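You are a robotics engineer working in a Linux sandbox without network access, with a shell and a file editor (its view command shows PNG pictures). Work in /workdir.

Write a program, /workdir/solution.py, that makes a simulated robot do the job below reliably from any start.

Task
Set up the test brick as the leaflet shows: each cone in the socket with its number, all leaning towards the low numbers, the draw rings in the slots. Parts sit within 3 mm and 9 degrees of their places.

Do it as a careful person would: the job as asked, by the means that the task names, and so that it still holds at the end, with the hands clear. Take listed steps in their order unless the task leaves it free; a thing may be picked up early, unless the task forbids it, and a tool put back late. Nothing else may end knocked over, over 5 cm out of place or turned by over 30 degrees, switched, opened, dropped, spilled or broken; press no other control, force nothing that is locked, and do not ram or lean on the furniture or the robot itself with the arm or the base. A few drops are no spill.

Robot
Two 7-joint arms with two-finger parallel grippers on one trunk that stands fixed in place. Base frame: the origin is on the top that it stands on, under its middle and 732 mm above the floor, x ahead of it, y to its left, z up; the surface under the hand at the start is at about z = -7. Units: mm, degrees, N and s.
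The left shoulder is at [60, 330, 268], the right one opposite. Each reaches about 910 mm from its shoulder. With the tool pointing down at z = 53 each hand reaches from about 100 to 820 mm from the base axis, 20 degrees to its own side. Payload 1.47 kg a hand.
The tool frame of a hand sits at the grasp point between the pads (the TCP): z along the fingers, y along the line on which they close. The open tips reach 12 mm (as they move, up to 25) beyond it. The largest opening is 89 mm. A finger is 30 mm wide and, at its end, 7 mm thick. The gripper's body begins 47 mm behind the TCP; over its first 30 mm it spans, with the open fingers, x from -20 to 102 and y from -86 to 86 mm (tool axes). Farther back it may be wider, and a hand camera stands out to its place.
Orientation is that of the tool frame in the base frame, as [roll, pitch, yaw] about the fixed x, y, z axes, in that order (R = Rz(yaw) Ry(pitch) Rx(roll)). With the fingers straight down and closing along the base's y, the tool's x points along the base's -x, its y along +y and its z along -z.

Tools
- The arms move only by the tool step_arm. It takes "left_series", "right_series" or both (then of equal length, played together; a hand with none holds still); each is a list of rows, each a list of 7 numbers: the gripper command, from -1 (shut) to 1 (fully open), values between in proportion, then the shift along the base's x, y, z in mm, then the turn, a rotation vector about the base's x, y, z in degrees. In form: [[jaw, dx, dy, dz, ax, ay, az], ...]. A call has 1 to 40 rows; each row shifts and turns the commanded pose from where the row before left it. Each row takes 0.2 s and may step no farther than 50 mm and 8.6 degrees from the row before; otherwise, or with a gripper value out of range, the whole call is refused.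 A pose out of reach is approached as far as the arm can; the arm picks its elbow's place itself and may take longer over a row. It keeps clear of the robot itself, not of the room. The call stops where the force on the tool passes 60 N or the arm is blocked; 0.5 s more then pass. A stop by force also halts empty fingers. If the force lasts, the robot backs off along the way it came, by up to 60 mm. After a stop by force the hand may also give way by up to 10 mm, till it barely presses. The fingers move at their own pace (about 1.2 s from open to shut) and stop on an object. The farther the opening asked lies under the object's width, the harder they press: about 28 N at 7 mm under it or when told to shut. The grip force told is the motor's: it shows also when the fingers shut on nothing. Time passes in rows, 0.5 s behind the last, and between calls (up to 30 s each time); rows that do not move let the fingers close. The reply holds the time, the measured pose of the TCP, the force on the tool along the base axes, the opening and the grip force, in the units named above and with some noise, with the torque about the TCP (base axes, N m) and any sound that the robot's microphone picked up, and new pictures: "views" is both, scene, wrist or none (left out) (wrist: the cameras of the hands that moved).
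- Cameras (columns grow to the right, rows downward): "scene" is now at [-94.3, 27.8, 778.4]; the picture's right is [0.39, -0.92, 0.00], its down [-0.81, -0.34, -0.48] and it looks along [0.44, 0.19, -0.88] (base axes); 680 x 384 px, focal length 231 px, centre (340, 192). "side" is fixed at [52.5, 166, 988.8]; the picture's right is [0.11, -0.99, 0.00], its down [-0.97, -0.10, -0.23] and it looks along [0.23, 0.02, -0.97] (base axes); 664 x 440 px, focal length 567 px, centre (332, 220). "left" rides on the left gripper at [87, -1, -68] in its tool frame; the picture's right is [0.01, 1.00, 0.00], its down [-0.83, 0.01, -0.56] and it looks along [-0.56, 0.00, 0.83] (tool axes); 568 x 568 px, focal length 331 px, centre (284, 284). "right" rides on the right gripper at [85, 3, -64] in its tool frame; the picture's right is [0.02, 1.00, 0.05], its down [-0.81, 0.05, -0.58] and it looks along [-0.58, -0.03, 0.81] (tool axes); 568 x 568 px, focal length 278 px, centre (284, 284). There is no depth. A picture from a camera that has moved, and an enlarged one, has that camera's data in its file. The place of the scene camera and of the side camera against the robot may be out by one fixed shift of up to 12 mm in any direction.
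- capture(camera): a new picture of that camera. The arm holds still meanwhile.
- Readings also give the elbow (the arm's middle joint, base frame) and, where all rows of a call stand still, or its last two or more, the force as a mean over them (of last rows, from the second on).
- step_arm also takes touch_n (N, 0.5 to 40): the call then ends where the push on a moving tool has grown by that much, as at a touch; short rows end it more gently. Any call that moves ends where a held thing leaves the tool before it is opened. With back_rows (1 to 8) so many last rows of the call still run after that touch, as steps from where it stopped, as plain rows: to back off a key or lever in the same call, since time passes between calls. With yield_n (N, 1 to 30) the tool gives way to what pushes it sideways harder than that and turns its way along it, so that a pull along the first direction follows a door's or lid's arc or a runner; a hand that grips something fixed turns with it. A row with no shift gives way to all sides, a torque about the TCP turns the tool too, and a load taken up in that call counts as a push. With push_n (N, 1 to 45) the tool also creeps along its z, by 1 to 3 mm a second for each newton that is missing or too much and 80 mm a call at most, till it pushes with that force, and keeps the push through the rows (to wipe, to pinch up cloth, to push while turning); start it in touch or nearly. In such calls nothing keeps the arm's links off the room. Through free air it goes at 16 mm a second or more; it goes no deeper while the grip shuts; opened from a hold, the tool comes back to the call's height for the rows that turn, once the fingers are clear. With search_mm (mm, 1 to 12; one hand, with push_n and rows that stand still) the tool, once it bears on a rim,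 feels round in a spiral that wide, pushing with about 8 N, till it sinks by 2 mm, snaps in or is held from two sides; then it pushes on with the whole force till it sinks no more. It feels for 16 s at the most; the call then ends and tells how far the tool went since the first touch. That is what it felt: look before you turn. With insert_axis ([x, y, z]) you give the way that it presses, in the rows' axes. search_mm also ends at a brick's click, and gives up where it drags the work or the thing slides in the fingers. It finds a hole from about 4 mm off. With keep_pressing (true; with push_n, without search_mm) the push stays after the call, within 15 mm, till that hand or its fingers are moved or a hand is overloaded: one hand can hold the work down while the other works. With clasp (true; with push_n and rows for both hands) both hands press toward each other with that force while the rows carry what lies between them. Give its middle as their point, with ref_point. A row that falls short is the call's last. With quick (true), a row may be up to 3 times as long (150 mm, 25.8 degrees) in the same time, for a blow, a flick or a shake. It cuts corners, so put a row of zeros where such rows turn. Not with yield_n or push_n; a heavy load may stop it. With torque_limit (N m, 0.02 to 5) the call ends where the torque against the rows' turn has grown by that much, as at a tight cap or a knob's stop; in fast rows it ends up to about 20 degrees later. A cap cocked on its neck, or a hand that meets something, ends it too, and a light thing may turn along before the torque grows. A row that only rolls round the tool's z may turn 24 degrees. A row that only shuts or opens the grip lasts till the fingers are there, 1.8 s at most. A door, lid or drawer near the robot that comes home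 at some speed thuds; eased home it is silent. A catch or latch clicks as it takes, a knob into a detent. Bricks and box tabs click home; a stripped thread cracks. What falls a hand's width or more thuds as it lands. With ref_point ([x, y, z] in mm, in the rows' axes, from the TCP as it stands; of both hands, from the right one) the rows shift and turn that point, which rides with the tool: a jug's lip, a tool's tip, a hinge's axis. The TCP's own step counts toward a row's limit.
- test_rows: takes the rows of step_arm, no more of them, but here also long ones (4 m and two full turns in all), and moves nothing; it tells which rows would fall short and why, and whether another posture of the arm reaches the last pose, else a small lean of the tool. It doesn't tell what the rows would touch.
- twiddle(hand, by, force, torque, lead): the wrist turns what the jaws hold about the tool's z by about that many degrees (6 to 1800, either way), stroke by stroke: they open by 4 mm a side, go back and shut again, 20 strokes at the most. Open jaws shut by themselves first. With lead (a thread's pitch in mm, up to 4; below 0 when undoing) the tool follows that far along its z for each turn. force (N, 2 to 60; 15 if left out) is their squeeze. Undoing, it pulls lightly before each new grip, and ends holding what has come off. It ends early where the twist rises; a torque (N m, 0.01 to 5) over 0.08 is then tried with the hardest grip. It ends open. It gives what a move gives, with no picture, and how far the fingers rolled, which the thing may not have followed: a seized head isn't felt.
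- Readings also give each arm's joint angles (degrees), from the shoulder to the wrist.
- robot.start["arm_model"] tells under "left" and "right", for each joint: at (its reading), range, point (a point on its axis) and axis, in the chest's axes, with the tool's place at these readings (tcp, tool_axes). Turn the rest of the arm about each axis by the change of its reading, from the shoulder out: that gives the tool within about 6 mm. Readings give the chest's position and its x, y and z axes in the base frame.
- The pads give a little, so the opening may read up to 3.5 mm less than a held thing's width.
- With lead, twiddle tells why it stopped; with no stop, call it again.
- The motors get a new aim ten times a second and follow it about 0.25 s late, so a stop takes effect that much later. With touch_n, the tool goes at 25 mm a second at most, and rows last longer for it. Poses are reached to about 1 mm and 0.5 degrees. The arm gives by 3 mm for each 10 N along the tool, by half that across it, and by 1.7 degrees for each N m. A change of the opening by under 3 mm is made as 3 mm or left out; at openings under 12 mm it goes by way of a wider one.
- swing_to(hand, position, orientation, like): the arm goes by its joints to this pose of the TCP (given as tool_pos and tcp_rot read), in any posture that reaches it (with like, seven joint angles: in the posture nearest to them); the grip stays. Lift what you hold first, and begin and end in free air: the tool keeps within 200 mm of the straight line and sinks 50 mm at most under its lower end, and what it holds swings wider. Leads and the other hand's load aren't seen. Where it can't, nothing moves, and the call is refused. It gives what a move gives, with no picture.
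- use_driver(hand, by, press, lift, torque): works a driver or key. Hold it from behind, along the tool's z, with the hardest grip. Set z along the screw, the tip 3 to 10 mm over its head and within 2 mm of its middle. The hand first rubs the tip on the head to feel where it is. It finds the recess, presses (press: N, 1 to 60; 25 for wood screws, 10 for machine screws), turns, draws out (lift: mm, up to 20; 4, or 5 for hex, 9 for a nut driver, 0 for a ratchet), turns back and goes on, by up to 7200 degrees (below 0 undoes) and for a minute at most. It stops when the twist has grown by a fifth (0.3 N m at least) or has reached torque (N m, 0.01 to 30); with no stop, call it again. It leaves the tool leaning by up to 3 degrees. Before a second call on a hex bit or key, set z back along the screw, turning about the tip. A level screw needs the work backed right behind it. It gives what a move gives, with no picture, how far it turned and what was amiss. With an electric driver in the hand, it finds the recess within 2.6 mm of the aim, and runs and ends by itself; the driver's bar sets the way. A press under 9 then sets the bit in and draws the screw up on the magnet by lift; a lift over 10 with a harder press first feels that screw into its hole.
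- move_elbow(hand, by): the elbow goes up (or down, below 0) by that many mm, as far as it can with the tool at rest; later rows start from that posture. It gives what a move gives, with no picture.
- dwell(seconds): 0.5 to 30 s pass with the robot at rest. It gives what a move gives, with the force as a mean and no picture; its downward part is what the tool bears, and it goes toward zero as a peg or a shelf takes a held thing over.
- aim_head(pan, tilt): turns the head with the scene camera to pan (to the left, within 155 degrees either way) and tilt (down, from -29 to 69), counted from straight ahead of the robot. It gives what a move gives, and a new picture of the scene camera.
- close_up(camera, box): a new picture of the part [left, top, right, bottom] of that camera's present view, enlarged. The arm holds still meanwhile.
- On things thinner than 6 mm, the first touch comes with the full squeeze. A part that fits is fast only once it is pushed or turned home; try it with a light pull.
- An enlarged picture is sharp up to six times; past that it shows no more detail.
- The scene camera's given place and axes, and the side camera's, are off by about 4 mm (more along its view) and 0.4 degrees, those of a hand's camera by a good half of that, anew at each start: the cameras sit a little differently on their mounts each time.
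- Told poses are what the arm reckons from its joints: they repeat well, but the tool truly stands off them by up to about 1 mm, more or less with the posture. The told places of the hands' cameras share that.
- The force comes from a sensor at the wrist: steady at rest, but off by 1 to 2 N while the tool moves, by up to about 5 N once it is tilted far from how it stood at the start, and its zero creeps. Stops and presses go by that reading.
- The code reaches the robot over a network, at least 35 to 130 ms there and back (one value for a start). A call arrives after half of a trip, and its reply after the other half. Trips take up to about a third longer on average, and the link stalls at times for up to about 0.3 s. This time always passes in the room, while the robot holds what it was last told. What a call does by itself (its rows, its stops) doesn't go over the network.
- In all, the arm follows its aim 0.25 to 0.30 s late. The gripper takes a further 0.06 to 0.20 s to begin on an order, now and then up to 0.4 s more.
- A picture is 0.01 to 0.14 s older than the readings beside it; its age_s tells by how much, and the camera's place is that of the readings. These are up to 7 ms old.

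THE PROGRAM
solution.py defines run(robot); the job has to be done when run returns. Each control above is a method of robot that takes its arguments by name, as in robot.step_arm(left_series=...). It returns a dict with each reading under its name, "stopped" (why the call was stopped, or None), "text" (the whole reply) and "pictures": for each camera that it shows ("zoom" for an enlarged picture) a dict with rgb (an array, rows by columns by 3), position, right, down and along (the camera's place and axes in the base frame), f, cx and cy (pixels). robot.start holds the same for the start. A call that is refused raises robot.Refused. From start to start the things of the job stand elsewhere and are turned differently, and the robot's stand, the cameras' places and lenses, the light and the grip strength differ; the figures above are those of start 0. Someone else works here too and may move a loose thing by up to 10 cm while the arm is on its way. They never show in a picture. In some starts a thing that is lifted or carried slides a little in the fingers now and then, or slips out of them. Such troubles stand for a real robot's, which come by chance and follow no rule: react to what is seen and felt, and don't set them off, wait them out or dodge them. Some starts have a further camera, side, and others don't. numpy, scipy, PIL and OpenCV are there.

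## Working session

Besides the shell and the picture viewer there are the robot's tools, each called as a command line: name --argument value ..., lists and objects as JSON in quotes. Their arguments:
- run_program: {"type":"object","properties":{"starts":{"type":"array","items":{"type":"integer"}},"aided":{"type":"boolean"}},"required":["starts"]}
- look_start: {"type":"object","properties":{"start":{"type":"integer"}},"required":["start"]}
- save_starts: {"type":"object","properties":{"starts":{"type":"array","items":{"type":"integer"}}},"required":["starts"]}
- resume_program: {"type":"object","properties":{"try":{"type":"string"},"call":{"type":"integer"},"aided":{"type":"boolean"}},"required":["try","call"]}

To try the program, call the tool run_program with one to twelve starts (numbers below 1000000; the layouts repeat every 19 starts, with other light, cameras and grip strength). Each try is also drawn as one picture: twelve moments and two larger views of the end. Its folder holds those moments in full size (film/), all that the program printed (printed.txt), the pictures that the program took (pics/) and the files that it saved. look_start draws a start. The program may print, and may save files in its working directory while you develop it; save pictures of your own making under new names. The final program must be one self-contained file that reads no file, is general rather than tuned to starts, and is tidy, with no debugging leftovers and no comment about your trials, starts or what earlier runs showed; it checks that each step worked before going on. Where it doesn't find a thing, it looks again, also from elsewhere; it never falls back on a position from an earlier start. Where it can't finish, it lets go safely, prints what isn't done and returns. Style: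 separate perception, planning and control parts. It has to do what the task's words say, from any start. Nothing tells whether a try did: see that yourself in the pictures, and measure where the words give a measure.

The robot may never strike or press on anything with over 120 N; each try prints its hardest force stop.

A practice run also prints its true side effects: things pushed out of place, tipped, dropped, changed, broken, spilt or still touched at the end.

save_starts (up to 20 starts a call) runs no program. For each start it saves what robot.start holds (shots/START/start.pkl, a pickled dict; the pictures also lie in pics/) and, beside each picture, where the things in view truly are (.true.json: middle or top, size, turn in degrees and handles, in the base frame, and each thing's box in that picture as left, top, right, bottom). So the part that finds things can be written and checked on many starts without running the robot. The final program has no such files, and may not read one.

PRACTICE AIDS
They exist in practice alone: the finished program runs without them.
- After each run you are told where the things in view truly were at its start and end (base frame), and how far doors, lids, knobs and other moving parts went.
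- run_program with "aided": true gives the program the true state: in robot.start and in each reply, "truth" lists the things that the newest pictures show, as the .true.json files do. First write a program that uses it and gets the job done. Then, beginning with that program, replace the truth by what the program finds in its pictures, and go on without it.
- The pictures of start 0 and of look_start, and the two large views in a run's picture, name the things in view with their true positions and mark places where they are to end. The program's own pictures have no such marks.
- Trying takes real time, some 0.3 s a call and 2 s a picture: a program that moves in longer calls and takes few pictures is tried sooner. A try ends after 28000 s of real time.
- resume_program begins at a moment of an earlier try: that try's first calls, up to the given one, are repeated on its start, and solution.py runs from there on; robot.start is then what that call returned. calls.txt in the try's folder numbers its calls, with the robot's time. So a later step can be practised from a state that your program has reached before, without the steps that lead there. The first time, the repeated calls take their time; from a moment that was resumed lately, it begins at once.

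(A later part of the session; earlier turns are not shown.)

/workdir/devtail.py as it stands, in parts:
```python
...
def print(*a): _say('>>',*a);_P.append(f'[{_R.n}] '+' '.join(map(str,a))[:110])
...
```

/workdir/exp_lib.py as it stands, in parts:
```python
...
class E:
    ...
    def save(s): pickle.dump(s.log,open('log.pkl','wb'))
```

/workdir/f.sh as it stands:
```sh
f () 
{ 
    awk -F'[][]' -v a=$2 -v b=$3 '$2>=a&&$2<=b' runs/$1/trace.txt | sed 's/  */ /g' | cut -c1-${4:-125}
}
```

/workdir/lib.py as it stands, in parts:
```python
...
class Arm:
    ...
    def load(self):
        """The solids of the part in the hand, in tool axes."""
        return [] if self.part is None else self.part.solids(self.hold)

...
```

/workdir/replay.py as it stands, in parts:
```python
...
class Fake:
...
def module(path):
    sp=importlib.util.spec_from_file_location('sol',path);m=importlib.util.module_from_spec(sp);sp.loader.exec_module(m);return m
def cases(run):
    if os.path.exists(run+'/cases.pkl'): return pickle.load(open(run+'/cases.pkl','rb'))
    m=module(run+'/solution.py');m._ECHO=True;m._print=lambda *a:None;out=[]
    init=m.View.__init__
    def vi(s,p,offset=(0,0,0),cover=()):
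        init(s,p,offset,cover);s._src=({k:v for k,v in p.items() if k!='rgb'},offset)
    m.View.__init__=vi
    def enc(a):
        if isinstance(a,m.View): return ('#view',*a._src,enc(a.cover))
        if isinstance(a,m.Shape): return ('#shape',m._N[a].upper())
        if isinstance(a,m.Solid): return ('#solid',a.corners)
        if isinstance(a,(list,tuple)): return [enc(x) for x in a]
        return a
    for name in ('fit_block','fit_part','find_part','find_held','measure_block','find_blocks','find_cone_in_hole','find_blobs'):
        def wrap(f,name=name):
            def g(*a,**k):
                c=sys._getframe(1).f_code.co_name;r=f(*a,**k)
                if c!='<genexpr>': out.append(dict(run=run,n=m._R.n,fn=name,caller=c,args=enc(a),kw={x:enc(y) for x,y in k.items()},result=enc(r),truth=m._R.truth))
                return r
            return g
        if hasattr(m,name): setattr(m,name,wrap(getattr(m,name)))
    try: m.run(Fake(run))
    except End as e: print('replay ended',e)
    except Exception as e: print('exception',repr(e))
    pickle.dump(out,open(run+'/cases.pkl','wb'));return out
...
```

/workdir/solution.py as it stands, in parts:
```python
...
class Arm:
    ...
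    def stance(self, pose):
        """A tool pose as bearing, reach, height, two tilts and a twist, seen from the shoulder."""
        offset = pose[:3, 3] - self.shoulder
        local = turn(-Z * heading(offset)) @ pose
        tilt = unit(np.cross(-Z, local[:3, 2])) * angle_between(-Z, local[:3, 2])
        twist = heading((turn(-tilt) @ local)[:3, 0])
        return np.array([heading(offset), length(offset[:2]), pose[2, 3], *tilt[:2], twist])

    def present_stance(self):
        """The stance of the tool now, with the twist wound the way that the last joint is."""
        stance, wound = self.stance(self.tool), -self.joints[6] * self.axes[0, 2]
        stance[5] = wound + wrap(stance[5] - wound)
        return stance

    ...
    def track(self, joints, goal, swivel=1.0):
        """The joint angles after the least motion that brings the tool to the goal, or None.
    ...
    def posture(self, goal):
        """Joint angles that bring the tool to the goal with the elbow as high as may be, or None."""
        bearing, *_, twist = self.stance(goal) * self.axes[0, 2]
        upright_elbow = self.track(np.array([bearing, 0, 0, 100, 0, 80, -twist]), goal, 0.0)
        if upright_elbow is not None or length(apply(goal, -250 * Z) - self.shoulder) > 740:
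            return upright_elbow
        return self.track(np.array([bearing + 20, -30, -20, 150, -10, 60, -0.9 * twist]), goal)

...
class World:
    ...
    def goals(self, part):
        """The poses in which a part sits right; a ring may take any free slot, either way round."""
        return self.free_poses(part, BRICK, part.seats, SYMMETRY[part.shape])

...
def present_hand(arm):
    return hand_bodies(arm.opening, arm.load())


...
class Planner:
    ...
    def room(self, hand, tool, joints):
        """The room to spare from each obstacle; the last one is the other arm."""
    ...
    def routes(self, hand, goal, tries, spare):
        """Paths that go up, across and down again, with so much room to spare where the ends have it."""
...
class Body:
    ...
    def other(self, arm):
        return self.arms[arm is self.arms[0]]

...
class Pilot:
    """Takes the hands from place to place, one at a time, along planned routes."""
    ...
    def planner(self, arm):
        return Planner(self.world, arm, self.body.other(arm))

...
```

View /workdir/v/a.png

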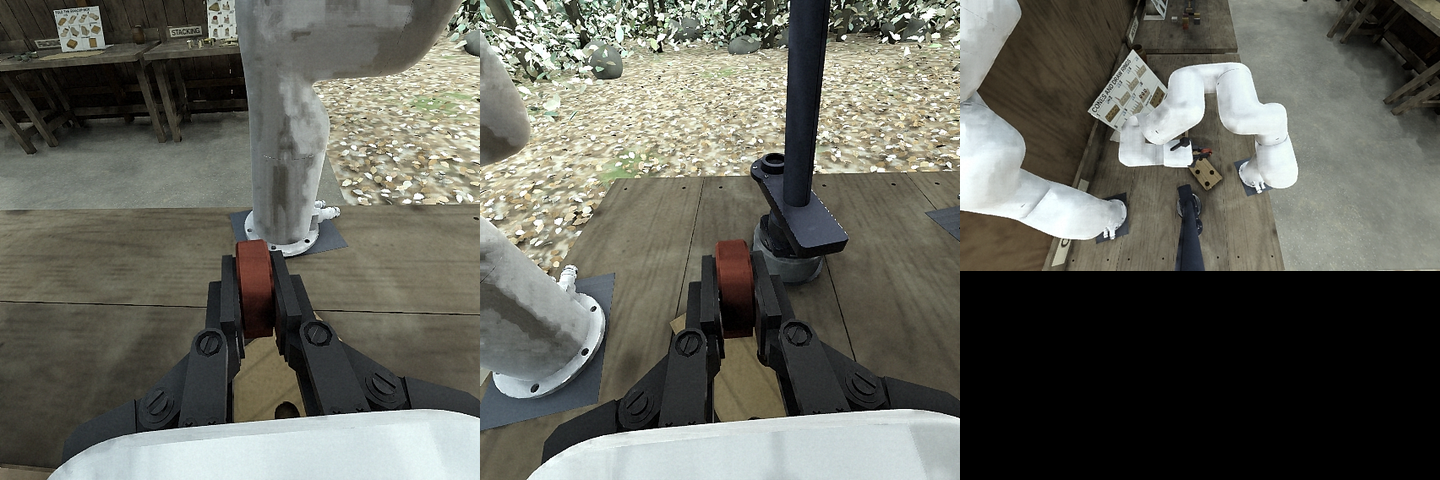

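```bash
cd /workdir && export OMP_NUM_THREADS=1; . ./f.sh; f 027_start168 413 454 170; f 027_start168 510 640 170 | grep -v -e track_block -e blobs; cat t51.py; sed -n '420,440p' runs/027_start168/calls.txt
```

```text
[413] >> DROP ring 3 0.28
[414] ! heard: thud
[414] grip 39.50 40.00 [-0.1 -0.4 0.3]
[415] >> ring 3 slipped out of the fingers
[416] grip 45.00 44.90 [ 0. -0.3 0.4]
[419] track_block fit_block brick 0.87 [272.5 131.8 8.5] yaw -132.5 tilt 0.0 ERR [-1.5 -0.2 -0.5] 0.5 t0
[419] blobs [[271, 272], [550, 213], [393, 309]]
[420] blobs [[289, 286]]
[420] spot_part find_part ring 0.89 [147.5 106.9 20.3] yaw -141.0 tilt 0.0 ERR [-1.5 -1.1 0.3] -0.0 t0
[420] CHOOSE ring 3 right 12.90 4.59 42.00 [ 79.3 449.8 39. -19.1 16.2 49.7] [ 69.3 521.2 59.3 -23.2 9.3 68.3]
[423] grip 62.00 62.10 [ 0.6 -0.4 -0.9]
[426] >> the right arm has no clear way
[431] track_block fit_block brick 0.87 [271.7 131.4 8.5] yaw -132.4 tilt 0.0 ERR [-2.3 -0.6 -0.5] 0.6 t0
[431] blobs [[274, 263], [532, 107], [406, 266]]
[432] blobs [[288, 279]]
[432] spot_part find_part ring 0.90 [147.2 106.5 20.4] yaw 39.1 tilt 0.0 ERR [-1.8 -1.5 0.4] 0.1 t0
[432] CHOOSE ring 3 right 13.05 4.29 42.00 [ 79.3 449.3 39.1 -19.1 16.1 -130.2] [ 66.9 583.1 59.3 -23.6 8.3 -109.3]
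[436] grip 62.00 62.10 [ 0.4 -0.3 -0.6]
[440] >> the right arm has no clear way
[445] track_block fit_block brick 0.87 [272.4 131.2 8.5] yaw -132.5 tilt 0.0 ERR [-1.6 -0.8 -0.5] 0.5 t0
[445] blobs [[272, 262], [529, 108], [403, 265]]
[446] blobs [[289, 282]]
[446] spot_part find_part ring 0.90 [147.3 106.5 20.4] yaw -140.9 tilt 0.0 ERR [-1.7 -1.5 0.4] 0.1 t0
[446] CHOOSE ring 3 right 15.89 4.59 42.00 [ 79.3 449.3 39.1 -19.1 16.1 49.8] [ 69.3 520.7 59.3 -23.2 9.3 68.3]
[450] grip 62.00 62.10 [ 0.6 -0.3 -0.4]
[454] >> the right arm has no clear way
[510] >> the right arm has no clear way
[516] spot_part find_part ring 0.89 [153.3 -5.9 20.5] yaw 177.4 tilt 0.0 ERR [-1.7 -0.9 0.5] 0.4 t0
[516] CHOOSE ring 1 left 3.16 0.00 14.48 [-74.5 348.4 42.9 0. -0. 71.9] [-43.2 258.3 63. 0. -0. 90.7]
[517] grip 34.48 34.00 [ 0.2 -0.1 0.7]
[522] recognise fit_part ring 0.94 [153.6 -5.1 20.2] yaw 177.4 tilt 0.0 ERR [-1.4 -0.1 0.2] 0.4 t0
[524] recognise fit_part ring 0.95 [153.6 -4.6 20.2] yaw 177.2 tilt 0.0 ERR [-1.4 0.4 0.2] 0.2 t0
[528] settle [ 0.1 -0.6 0. -0.1 0.6 0.2]
[529] grip 0.00 14.50 [ 0.1 -0.1 0.3]
[534] see_hold fit_part ring 0.95 [249. 152.9 170.5] yaw -132.5 tilt 0.5 ERR [-1. -0.1 -0.5] -0.5 t0
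[534] hold [-0.6 0.9 -0.2 -0.5 -0.8 0.2] 14.50
[537] align fit_block brick 0.82 [273.3 131.7 8.8] yaw -132.4 tilt 0.0 ERR [-0.7 -0.3 -0.2] 0.6 t0
[537] see_hold fit_part ring 0.98 [250.3 152. 67.5] yaw -132.3 tilt 0.1 ERR [-0.7 0. -0.5] 0.7 t1
[537] hold [ 0.4 -0. 0.2 0.1 0.1 -0.2] 14.50
[539] TOUCH True [ 0.5 -0.2 7.5 -0.2 0.4 0.2] [ 0. -0.1 0.9] 
[540] grip 26.00 26.00 [ 0.2 -0.2 0.4]
[542] align fit_block brick 0.86 [273.2 131.9 8.9] yaw -132.4 tilt 0.0 ERR [-0.8 -0.1 -0.1] 0.6 t0
[542] recognise fit_part ring 0.95 [250. 152.7 40.9] yaw -132.2 tilt 0.4 ERR [-1. -0.3 -0.1] 0.8 t0
[542] SEAT ring 1 True [0.5 0.5]
[547] spot_part find_part ring 0.90 [281.2 -50.1 20.5] yaw 47.1 tilt 0.0 ERR [-0.8 -1.1 0.5] 0.1 t0
[547] CHOOSE ring 2 left 2.85 0.00 14.48 [-59.8 439.6 42.8 0. -0. 106.9] [-57.7 269.1 63.3 0. -0. 105.1]
[548] grip 34.48 34.90 [-0.2 0.1 0.5]
[551] recognise fit_part ring 0.95 [281.3 -49.2 20.2] yaw 47.2 tilt 0.0 ERR [-0.7 -0.2 0.2] 0.2 t0
[554] recognise fit_part ring 0.94 [281.3 -48.9 20.1] yaw 47.2 tilt 0.0 ERR [-0.7 0.1 0.1] 0.2 t0
[558] settle [-0.1 -0.4 0.5 0.4 -0.2 -0.4]
[559] grip 0.00 14.50 [0.1 0. 0.9]
[562] >> DROP ring 2 0.93
[563] ! heard: thud
[563] grip 39.50 40.00 [-0.1 -0.2 0.4]
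[564] >> ring 2 slipped out of the fingers
[565] grip 45.00 45.20 [ 0.2 -0.3 0.5]
[569] spot_part find_part ring 0.85 [182.4 94.6 31.6] yaw 50.6 tilt 90.0 ERR [-1.6 -1.4 -0.4] -0.4 t91
[569] SEAT ring 2 False [24.9 90. ]
[569] CHOOSE ring 2 left 31.59 9.78 42.00 [ -64. 250.4 52.6 23.3 -50.9 -155.4] [ -56.5 288.9 57. -8.3 33. -165.9]
[570] grip 62.00 62.40 [-0.2 -0.2 0.6]
[572] >> the left arm has no clear way
[576] align fit_block brick 0.92 [272.1 131.2 8.6] yaw -132.6 tilt 0.0 ERR [-1.9 -0.8 -0.4] 0.4 t0
[576] recognise fit_part ring 0.89 [181.3 94.8 30.7] yaw 52.0 tilt 91.7 ERR [-2.7 -1.2 -1.3] 1.0 t91
[576] SEAT ring 2 False [26. 91.8]
[576] CHOOSE ring 2 right 15.72 4.59 42.00 [ 74.2 442.6 53.5 -22.9 10. 67.9] [ 49.7 739.1 35.7 -62.1 -24.4 -68.5]
[579] grip 62.00 62.10 [-0.2 -0.4 -1.1]
[583] >> the right arm has no clear way
[589] align fit_block brick 0.92 [272.4 130.9 8.4] yaw -132.6 tilt 0.0 ERR [-1.6 -1.1 -0.6] 0.4 t0
[589] recognise fit_part ring 0.90 [181.7 94.5 30.6] yaw 52.1 tilt 91.8 ERR [-2.3 -1.5 -1.4] 1.1 t91
[589] SEAT ring 2 False [25.9 91.9]
[589] CHOOSE ring 2 right 16.02 5.98 42.00 [ 74.8 444.5 53.7 -33. 14.5 67.5] [ 48.3 724.7 41.1 -6.9 -55.4 -7.1]
[593] grip 62.00 62.10 [-0.3 -0.6 -1.2]
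[597] >> the right arm has no clear way
[603] align fit_block brick 0.92 [272.3 130.8 8.3] yaw -132.6 tilt 0.0 ERR [-1.7 -1.2 -0.7] 0.4 t0
[603] recognise fit_part ring 0.90 [181.7 94.5 30.7] yaw 52.0 tilt 91.8 ERR [-2.3 -1.5 -1.3] 1.0 t91
[603] SEAT ring 2 False [25.7 91.9]
[603] CHOOSE ring 2 right 18.69 4.59 42.00 [ 74.1 442.4 53.4 -22.9 9.9 68.1] [ 49.7 739.2 35.6 -62.2 -24.4 -68.5]
[607] grip 62.00 62.10 [-0.1 -0.5 -1.2]
[611] >> the right arm has no clear way
[617] align fit_block brick 0.93 [272.3 131. 8.3] yaw -132.6 tilt 0.0 ERR [-1.7 -1. -0.7] 0.4 t0
[617] recognise fit_part ring 0.90 [181.8 94.6 30.8] yaw 52.1 tilt 91.9 ERR [-2.2 -1.4 -1.2] 1.1 t91
[617] SEAT ring 2 False [25.6 92. ]
[617] CHOOSE ring 2 left 18.72 12.48 42.00 [-64.8 252.1 52.1 40.3 -38.9 47.5] [ -9.3 516.3 50.4 -32.9 23. 87. ]
[618] grip 62.00 62.40 [ 0.5 -0.1 0.5]
[622] recognise fit_part ring 0.97 [183.2 96.3 30.8] yaw 51.2 tilt 92.1 ERR [-0.8 0.3 -1.2] 0.2 t91
[625] recognise fit_part ring 0.93 [183.1 96.3 31.1] yaw 51.3 tilt 91.7 ERR [-0.9 0.3 -0.9] 0.3 t91
[629] settle [-0.1 -0.3 0.1 -0.2 -0.3 -0.3]
[630] grip 0.00 41.10 [-0.2 0.1 0.7]
[634] REFUSED swing_to it found no way there; nothing moved
[637] REFUSED swing_to it found no way there; nothing moved
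[639] see_hold fit_part ring 0.87 [559.2 226.3 169.9] yaw 161.1 tilt 0.4 ERR [-0.8 -1.7 -0.1] 0.1 t1
[639] see_hold find_held ring 0.87 [559.2 226.3 169.9] yaw 161.1 tilt 0.5 ERR [-0.8 -1.7 -0.1] 0.1 t1
[639] hold [ 0.5 0.2 0.1 0.2 0.5 -0.2] 41.10
from sim import *
NAMES=['owncol','othercol','foot','mast','clamp','wall','leaflet','top','brick','holder']
class Halt(BaseException): pass
d0=Pilot.drive
def drive(p,arm,goals,tries=64,spare=12):
    if (r:=d0(p,arm,goals,tries,spare)) or spare: return r
    else:
        P=p.planner(arm);h=hand_bodies(arm.opening,arm.load());print('from',arm.present_stance(),arm.joints,'to',arm.stance(goals[0]),arm.posture(goals[0]),'other',p.body.other(arm).present_stance());why=[]
        def rehearse(hand,joints,path,needed):
            for T in path:
                j0=joints;joints=arm.track(joints,T)
                if joints is None: why.append(f'reach {arm.stance(T)} {j0}');return
                r=P.room(hand,T,joints)-needed
                if r.min()<0: why.append(f"{'other' if r.argmin()==len(r)-1 else (NAMES+['part']*30)[r.argmin()]} {needed[r.argmin()]:.0f} {r.min():.0f} {arm.stance(T)} {joints}");return
        P.rehearse=rehearse;list(P.routes(h,goals[0],64,0));print(*why[:5],collections.Counter(w.split()[0] for w in why),sep='\n');raise Halt
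Pilot.drive=drive
for x in sys.argv[1:]:
    try: print(play(int(x)))
    except Halt: print(x,play.job.body.robot.n)
420 599.1 s close_up
421 600.9 s test_rows
422 606.2 s step_arm
423 608.3 s step_arm
424 611.7 s swing_to
425 611.9 s test_rows
426 612.8 s step_arm
427 614.0 s test_rows
428 614.8 s step_arm
429 615.0 s test_rows
430 619.5 s step_arm
431 619.6 s capture
432 619.9 s close_up
433 623.2 s swing_to
434 623.4 s test_rows
435 628.6 s step_arm
436 629.5 s step_arm
437 633.5 s swing_to
438 634.8 s swing_to
439 635.0 s test_rows
440 635.9 s step_arm
```

```bash
cd /workdir && export OMP_NUM_THREADS=1; cat > t63.py <<'E'
"""why no route in a recorded run: t63.py run n"""
import replay,numpy as np,sys,collections
run='runs/'+sys.argv[1].replace('_','_start');m=replay.module(run+'/solution.py');m._ECHO=True;m._print=lambda *a:None
NAMES=['owncol','othercol','foot','mast','clamp','wall','leaflet','top','brick','holder']
d0=m.Pilot.drive
def drive(p,arm,goals,tries=64,spare=12):
    if (r:=d0(p,arm,goals,tries,spare)) or spare: return r
    P=p.planner(arm);h=m.present_hand(arm);print(m._R.n,arm.name,'from',arm.present_stance(),arm.joints,'to',arm.stance(goals[0]),arm.posture(goals[0]),'other',p.body.other(arm).present_stance(),p.body.other(arm).joints);why=[]
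    def rehearse(hand,joints,path,needed):
        for T in path:
            j0=joints;joints=arm.track(joints,T)
            if joints is None: why.append(f'reach {arm.stance(T)} {j0}');return
            r=P.room(hand,T,joints)-needed
            if r.min()<0: why.append(f"{'other' if r.argmin()==len(r)-1 else (NAMES+['part']*30)[r.argmin()]} {needed[r.argmin()]:.0f} {r.min():.0f} {arm.stance(T)} {joints}");return
    print(' room at goal',P.room(h,goals[0],arm.posture(goals[0]))[[0,1,2,3,4,5,6,-1]])
    P.rehearse=rehearse;list(P.routes(h,goals[0],64,0));print(*why[:2],collections.Counter(w.split()[0] for w in why),sep='\n');return r
m.Pilot.drive=drive
try: m.run(replay.Fake(run,int(sys.argv[2])))
except replay.End: pass
E
time python t63.py 027_168 600
```

```text
426 right from [ 30.1 619.5 784.5  -0.4 -78.  142.7] [  28.6    5.1    1.7   61.7   -0.9   35.2 -142.3] to [ 80.3 456.9 169.3 -18.8  16.5  48.6] [ 88.3  15.6   0.  106.6 -16.4  77.8 -34.4] other [ 39.9 399.5 450.4   0.    0.1  78.8] [-39.1 -10.4  -0.7  91.2  -0.1  99.4  78.9]
 room at goal [221.9  19.   85.6  88.2  62.5 175.1 161.8 -40. ]
other -4 -17 [ 70.8 487.8 286.5 -15.3  -1.5  66.6] [ 46.4   1.8  31.8 106.5 -17.1  73.2 -54. ]
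other -4 -17 [ 73.2 480.1 311.5 -16.1   3.   62.1] [ 52.    4.2  30.   99.2 -17.7  83.1 -50.2]
Counter({'other': 44, 'reach': 20})
440 right from [ 30.  620.7 784.6  -0.2 -78.  142.8] [  28.5    5.3    1.7   61.3   -0.7   35.3 -142.5] to [  80.4  456.4  169.3  -18.8   16.5 -131.3] [ 88.4  15.5   0.  106.7 -16.4  77.8 145.6] other [ 40.  400.5 449.7  -0.1   0.2  59.7] [-38.2 -10.2  -1.6  91.1  -0.2  99.3  60. ]
 room at goal [221.2  19.4  85.1  87.8  62.  175.1 161.8 -39.1]
other -4 -4 [ 74.5 475.5 240.8 -16.6   5.5 -99.4] [ 43.    8.1  41.4 107.1 -21.5  76.4 116.2]
other -4 -5 [  75.7  471.7  282.8  -17.1    7.7 -105.8] [ 51.5   7.5  34.4 100.  -19.8  85.1 119.8]
Counter({'other': 25, 'reach': 20, 'mast': 19})
454 right from [ 30.  619.8 785.5  -0.2 -78.  142.4] [  28.4    5.3    1.8   61.2   -0.5   35.6 -142.2] to [ 80.4 456.4 169.3 -18.8  16.5  48.7] [ 88.4  15.5   0.  106.7 -16.4  77.8 -34.4] other [ 40.  399.4 449.3  -0.1   0.2  60.6] [-38.2 -10.5  -1.6  91.4  -0.2  99.3  60.9]
 room at goal [221.2  19.5  85.2  87.8  62.  175.1 161.8 -39.5]
other -4 -17 [ 70.8 487.5 286.7 -15.2  -1.5  66.6] [ 46.3   1.8  31.8 106.6 -17.   73.2 -54. ]
other -4 -16 [ 73.2 479.7 311.6 -16.1   3.   62.1] [ 52.    4.1  30.   99.3 -17.6  83.1 -50.2]
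Counter({'other': 44, 'reach': 20})
468 right from [ 30.  620.  785.2   0.5 -78.  142.9] [  28.2    5.3    1.9   61.3    0.6   35.5 -143.2] to [  80.4  456.5  169.3  -18.8   16.5 -131.3] [ 88.4  15.5   0.  106.7 -16.4  77.8 145.6] other [ 40.  399.5 449.4   0.1  -0.3  60.3] [-37.8 -10.9  -1.7  91.9  -0.4  98.7  60.7]
 room at goal [221.2  19.4  85.2  87.8  62.  175.1 161.8 -40.1]
other -4 -5 [ 74.5 475.5 240.9 -16.5   5.5 -99.4] [ 42.6   8.1  41.8 107.1 -21.5  76.4 116.2]
other -4 -5 [  75.7  471.7  282.9  -17.     7.7 -105.8] [ 51.2   7.5  34.8 100.  -19.7  85.1 119.8]
Counter({'other': 25, 'reach': 20, 'mast': 19})
482 right from [ 29.9 620.1 785.2  -0.  -78.  143. ] [  28.3    5.3    1.8   61.3   -0.5   35.4 -142.7] to [ 80.4 456.6 169.3 -18.8  16.5  48.7] [ 88.4  15.5   0.  106.7 -16.4  77.8 -34.4] other [ 40.  400.  450.    0.1   0.1  60. ] [-38.3 -10.5  -1.4  91.3  -0.3  99.2  60.3]
 room at goal [221.4  19.2  85.3  87.9  62.1 175.1 161.8 -39.8]
other -4 -17 [ 70.8 487.7 286.6 -15.2  -1.5  66.7] [ 46.2   1.8  32.  106.5 -17.   73.1 -54.1]
other -4 -16 [ 73.2 480.  311.6 -16.1   3.   62.2] [ 51.9   4.1  30.1  99.3 -17.6  83.1 -50.3]
Counter({'other': 44, 'reach': 20})
496 right from [ 30.  619.9 784.   -0.2 -78.  142.9] [  28.4    5.1    1.9   61.8   -0.7   35.1 -142.5] to [  80.4  456.5  169.3  -18.8   16.5 -131.2] [ 88.4  15.5   0.  106.7 -16.4  77.7 145.6] other [ 40.1 399.7 450.2  -0.2   0.1  60.4] [-38.9 -10.5  -1.1  91.3   0.   99.3  60.6]
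 room at goal [221.   19.4  85.2  87.8  62.1 175.1 161.8 -39.6]
other -4 -3 [ 74.5 475.5 240.8 -16.6   5.5 -99.3] [ 42.4   8.2  42.  107.1 -21.6  76.4 116.3]
other -4 -4 [  75.7  471.7  282.8  -17.1    7.7 -105.7] [ 51.    7.5  35.1 100.1 -19.8  85.1 119.9]
Counter({'other': 25, 'reach': 20, 'mast': 19})
510 right from [ 30.  619.9 785.3  -0.  -78.  142.5] [  28.3    5.3    1.9   61.2   -0.5   35.5 -142.2] to [ 80.4 456.5 169.3 -18.8  16.5  48.7] [ 88.4  15.5   0.  106.7 -16.4  77.8 -34.4] other [ 40.  399.8 450.2  -0.   -0.1  60.2] [-38.1 -10.6  -1.5  91.4  -0.3  99.1  60.5]
 room at goal [221.3  19.3  85.2  87.8  62.  175.1 161.8 -39.8]
other -4 -17 [ 70.8 487.6 286.6 -15.2  -1.5  66.6] [ 46.2   1.8  32.  106.5 -17.   73.2 -54.1]
other -4 -16 [ 73.2 479.8 311.6 -16.1   3.   62.1] [ 51.8   4.1  30.2  99.3 -17.6  83.1 -50.2]
Counter({'other': 44, 'reach': 20})
572 left from [-49.8 296.9 170.1  -3.    1.3  69.9] [ 56.  -29.8  -7.9 154.1  -1.1  56.9  69.9] to [ -65.3  237.9   78.5   24.5  -50.4 -154.1] [  43.4  -66.4   75.5  180.7 -119.1  -10.7   16.5] other [ 30.  620.  785.3  -0.  -78.  142.5] [  28.3    5.3    1.9   61.2   -0.5   35.5 -142.2]
 room at goal [ 10.4 241.7  50.   75.3  33.9 467.  231.9 194.9]
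reach [-61.1 254.1 185.8  16.9 -36.1 -92.5] [ 127.9 -101.7  -37.3  181.   -76.2  100.3  -26.4]
reach [ -64.2  242.3  230.1   22.4  -46.5 -137.3] [ 161.5 -111.   -21.7  181.   -75.9  128.4  -62.1]
Counter({'reach': 32, 'owncol': 32})
583 right from [ 30.  619.9 785.3  -0.  -78.  142.5] [  28.3    5.3    1.9   61.2   -0.5   35.5 -142.2] to [ 74.9 445.3  80.8 -22.8  10.3  67.2] [ 84.   17.8   0.  120.1 -24.2  58.9 -42.4] other [ 40.  399.5 449.1  -0.1   0.2  55.2] [-38.7 -10.5  -1.2  91.4  -0.1  99.3  55.3]
 room at goal [238.   44.6  50.8  83.5  33.3 175.3 159.4 -11.3]
other -4 -6 [ 68.5 470.2 257.7 -19.5  -2.3  78. ] [ 42.7  -1.1  34.4 114.7 -20.5  68.2 -61.3]
other -4 -9 [ 70.4 462.7 287.3 -20.5   1.5  74.8] [ 47.5  -0.1  32.6 108.4 -20.4  77.7 -59.6]
Counter({'other': 44, 'reach': 20})
597 right from [ 30.  619.8 784.3   0.  -78.  142.5] [  28.2    5.1    2.    61.7   -0.4   35.3 -142.3] to [ 75.8 448.3  80.9 -32.7  15.1  66.5] [ 88.9  24.3   0.  112.4 -29.5  69.9 -36.5] other [ 40.  400.5 450.3  -0.    0.1  55.5] [-39.2 -10.3  -0.7  91.   -0.1  99.4  55.6]
 room at goal [239.4   9.6  51.6  71.   33.3 180.3 157.  -29.9]
other -4 -24 [ 69.3 472.8 258.1 -28.    1.8  77.4] [ 47.2   5.4  36.2 108.8 -30.6  78.1 -53.7]
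other -4 -8 [ 68.9 474.  316.5 -27.8   1.1  77.9] [ 51.    3.2  32.1 101.7 -28.4  84.8 -58.8]
Counter({'other': 39, 'reach': 20, 'mast': 5})
real	3m14.679s
user	3m10.954s
sys	0m2.379s
```

```bash
cd /workdir && cat odd.py; cat sub.py; cat replay.py; du -sh runs; df -h . | tail -1; ls runs | wc -l; cat runs/028_start1001/printed.txt
```

```text
import sys,glob,re,numpy as np
for f in sorted(glob.glob(f'runs/{sys.argv[1]}*/trace.txt')):
    print('==',f[5:-10]);g=False
    for l in open(f):
        l=re.sub(r'\s+',' ',l.strip());w=l.split(' ')
        v=lambda:np.array(re.findall(r'\[([^\]]*)\]',l)[1].split(),float)
        if len(w)<2: continue
        if w[1]=='gauge': g=True
        if (w[1] in('>>','!','STOP','REFUSED','Traceback') or w[1]=='TOUCH' and not 5.5<v()[2]<8.8 or w[1]=='hold' and np.abs(v()).max()>2.5
            or len(w)>4 and g and (w[2] in('fit_part','find_part') and float(w[4])<(.85 if w[2]=="fit_part" else .72) or w[2]=='fit_block' and float(w[4])<.65) or w[1]=='CHOOSE' and float(w[5])>7 or w[1]=='SEAT' and '[' in l[6:] and (v()[0]>1.6 or v()[1]>4)): print(l[:420 if w[1]=="TOUCH" else 170])
def sub(f,a,b):
    f=[g for g in __import__('glob').glob(f'src/{f}_*.py')][0] if len(f)==1 else f
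    s=open(f).read();assert s.count(a)==1,(f,s.count(a),a);open(f,'w').write(s.replace(a,b))
def cut(f,a,b,new):
    import glob
    s=open(glob.glob(f'src/{f}_*.py')[0]).read();i=s.index(a);j=s.index(b,i) if b else len(s);sub(f,s[i:j],new)
"""replay.py RUN : replays a run with its own solution.py and stores the perception calls as cases."""
import sys,pickle,glob,importlib.util,numpy as np,os,json
from PIL import Image
class End(BaseException): pass
def load_log(run):
    L=pickle.load(open(run+'/log.pkl','rb'))
    nums=sorted({os.path.basename(f).split('_')[0] for f in glob.glob(run+'/pics/*.png')},key=int);i=0
    for n,k,r in L:
        if r.get('pictures'):
            for c,p in r['pictures'].items(): p['file']=f'{run}/pics/{nums[i]}_{c}.png' if i<len(nums) else None
            i+=1
    return L
def with_rgb(p): return dict(p,rgb=np.array(Image.open(p['file']).convert('RGB')))
class Fake:
    class Refused(Exception): pass
    def __init__(s,run,upto=10**9):
        s.L=load_log(run);s.i=0;s.upto=upto;s.start=s.get(0)
    def get(s,i):
        r=dict(s.L[i][2]);r['pictures']={c:with_rgb(p) for c,p in (r.get('pictures') or {}).items()};return r
    def __getattr__(s,name):
        def f(**k):
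            s.i+=1
            if s.i>=len(s.L) or s.i>s.upto or s.L[s.i][0]!=name: raise End(s.i,name)
            if 'refused' in s.L[s.i][2]: raise s.Refused(s.L[s.i][2]['refused'])
            return s.get(s.i)
        return f
def module(path):
    sp=importlib.util.spec_from_file_location('sol',path);m=importlib.util.module_from_spec(sp);sp.loader.exec_module(m);return m
def cases(run):
    if os.path.exists(run+'/cases.pkl'): return pickle.load(open(run+'/cases.pkl','rb'))
    m=module(run+'/solution.py');m._ECHO=True;m._print=lambda *a:None;out=[]
    init=m.View.__init__
    def vi(s,p,offset=(0,0,0),cover=()):
        init(s,p,offset,cover);s._src=({k:v for k,v in p.items() if k!='rgb'},offset)
    m.View.__init__=vi
    def enc(a):
        if isinstance(a,m.View): return ('#view',*a._src,enc(a.cover))
        if isinstance(a,m.Shape): return ('#shape',m._N[a].upper())
        if isinstance(a,m.Solid): return ('#solid',a.corners)
        if isinstance(a,(list,tuple)): return [enc(x) for x in a]
        return a
    for name in ('fit_block','fit_part','find_part','find_held','measure_block','find_blocks','find_cone_in_hole','find_blobs'):
        def wrap(f,name=name):
            def g(*a,**k):
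                c=sys._getframe(1).f_code.co_name;r=f(*a,**k)
                if c!='<genexpr>': out.append(dict(run=run,n=m._R.n,fn=name,caller=c,args=enc(a),kw={x:enc(y) for x,y in k.items()},result=enc(r),truth=m._R.truth))
                return r
            return g
        if hasattr(m,name): setattr(m,name,wrap(getattr(m,name)))
    try: m.run(Fake(run))
    except End as e: print('replay ended',e)
    except Exception as e: print('exception',repr(e))
    pickle.dump(out,open(run+'/cases.pkl','wb'));return out
_S={}
def dec(a,lib):
    if isinstance(a,tuple):
        if a[0]=='#view': return lib.View(with_rgb(a[1]),a[2],dec(a[3],lib))
        if a[0]=='#shape': return getattr(lib,a[1])
        if a[0]=='#solid':
            k=a[1].tobytes()
            for sh in (lib.BRICK,lib.HOLDER):
                if a[1].shape==(8,3) and np.abs(a[1]-sh.solids[0].corners).max()<1: return sh.solids[0]
            if k not in _S: _S[k]=lib.Solid(a[1])
            return _S[k]
    if isinstance(a,list): return [dec(x,lib) for x in a]
    return a
if __name__=='__main__':
    for r in sys.argv[1:]: print(r,len(cases(r)))
3.9G	runs
/dev/vda        252G  6.1G   76G   8% /
97
All cones and rings sit in the brick.
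```

```bash
cd /workdir && export OMP_NUM_THREADS=1; cat > t64.py <<'E'
import pickle,glob,numpy as np,sys
n=0
for f in sorted(glob.glob(f'runs/{sys.argv[1]}*/log.pkl')):
    L=pickle.load(open(f,'rb'));seen={};out=[]
    if not L[0][2].get('truth'): continue
    n+=1
    for i,(c,k,r) in enumerate(L):
        for t in r.get('truth') or []:
            p=np.array(t['centre'])
            if t['name'] in('test brick','cone holder','leaflet','brush jar') or t['name']=='draw ring' and p[2]<32 and t['tilt']<1:
                s=seen.setdefault(t['name'],[])
                if all(np.linalg.norm((p-q)[:2])>6 for q in s):
                    s.append(p)
                    if len(s)>(3 if t['name']=='draw ring' else 1): out.append((i,t['name'],p.tolist()))
    if out: print(f,out[:4])
print(n)
E
python t64.py 0
```

```text
Traceback (most recent call last):
  File "/workdir/t64.py", line 5, in <module>
    if not L[0][2].get('truth'): continue
           ~~~~^^^
KeyError: 2
```

```bash
cd /workdir && export OMP_NUM_THREADS=1; sed -i "s/if not L\[0\]\[2\].get/if isinstance(L[0],dict) or not L[0][2].get/" t64.py; python t64.py 0; ls runs | sed 's/_start.*//' | uniq -c | tr '\n' ' '
```

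```text
runs/009_start8/log.pkl [(247, 'test brick', [289.0, -164.0, 7.0])]
runs/010_start110/log.pkl [(93, 'test brick', [421.0, -186.0, 8.0])]
runs/018_start55/log.pkl [(217, 'test brick', [434.0, -39.0, 16.0]), (277, 'test brick', [435.0, -33.0, 16.0])]
runs/020_start115/log.pkl [(286, 'test brick', [475.0, -160.0, 14.0])]
runs/020_start55/log.pkl [(246, 'test brick', [435.0, -42.0, 16.0])]
runs/023_start152/log.pkl [(251, 'test brick', [260.0, 144.0, 9.0])]
runs/025_start157/log.pkl [(223, 'test brick', [269.0, 227.0, 11.0])]
runs/025_start158/log.pkl [(307, 'test brick', [427.0, -160.0, 9.0])]
runs/026_start157/log.pkl [(401, 'draw ring', [269.0, -21.0, 22.0])]
runs/026_start164/log.pkl [(371, 'test brick', [356.0, -226.0, 8.0])]
runs/027_start168/log.pkl [(156, 'cone holder', [571.0, 214.0, 2.0]), (414, 'draw ring', [149.0, 108.0, 20.0])]
75
      1 002       1 003       1 004       1 006       1 007       3 008       6 009       6 010       5 011       6 012       8 013       1 017       8 018       4 019       8 020       3 021       6 022       4 023       4 025       6 026       4 027      10 028 
```

```bash
cd /workdir && export OMP_NUM_THREADS=1; cat > t65.py <<'E'
import pickle,glob,numpy as np,sys
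o=[]
for f in sorted(glob.glob(f'runs/0*/log.pkl')):
    L=pickle.load(open(f,'rb'))
    if isinstance(L[0],dict) or not L[0][2].get('truth'): continue
    P=[(i,r['t'],*t['centre'][:2],t['yaw']) for i,(c,k,r) in enumerate(L) if r.get('pictures') for t in r.get('truth') or [] if t['name']=='test brick']
    P=np.array(P);d=np.linalg.norm(P[:,2:4]-P[0,2:4],axis=1);o.append((round(d.max(),1),f[5:-8]))
    if d.max()>9:
        print(f,[(int(p[0]),round(float(x))) for p,x,y in zip(P[1:],d[1:],d) if abs(x-y)>.4])
print(sorted(o)[::-1][:14])
E
python t65.py
```

```text
Traceback (most recent call last):
  File "/workdir/t65.py", line 6, in <module>
    P=[(i,r['t'],*t['centre'][:2],t['yaw']) for i,(c,k,r) in enumerate(L) if r.get('pictures') for t in r.get('truth') or [] if t['name']=='test brick']
          ~^^^^^
KeyError: 't'
```

```bash
cd /workdir && export OMP_NUM_THREADS=1; sed -i "s/r\['t'\]/0/" t65.py; python t65.py
```

```text
runs/018_start55/log.pkl [(59, 1), (83, 1), (107, 2), (133, 3), (158, 4), (187, 6), (219, 4), (227, 4), (238, 7), (249, 8), (257, 9), (268, 11), (287, 10), (292, 9), (329, 11), (358, 11)]
[(np.float64(11.2), '018_start55'), (np.float64(7.8), '025_start157'), (np.float64(7.2), '023_start152'), (np.float64(7.2), '020_start55'), (np.float64(7.2), '020_start115'), (np.float64(7.1), '010_start110'), (np.float64(6.4), '025_start158'), (np.float64(6.3), '009_start8'), (np.float64(6.1), '026_start164'), (np.float64(5.8), '012_start21'), (np.float64(5.7), '026_start157'), (np.float64(5.1), '010_start107'), (np.float64(5.0), '020_start111'), (np.float64(4.5), '020_start116')]
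```

```bash
cd /workdir && ls runs/018_start55/film | tr '\n' ' '; python -c "
from PIL import Image
im=Image.open('runs/018_start55/film.png');print(im.size)
im.crop((200,700,520,900)).resize((1120,700),Image.LANCZOS).save('v/a.png')"
```

```text
00_0s.png 01_21s.png 02_46s.png 03_73s.png 04_99s.png 05_128s.png 06_162s.png 07_204s.png 08_257s.png 09_367s.png 10_471s.png 11_561s.png (1280, 1000)
```

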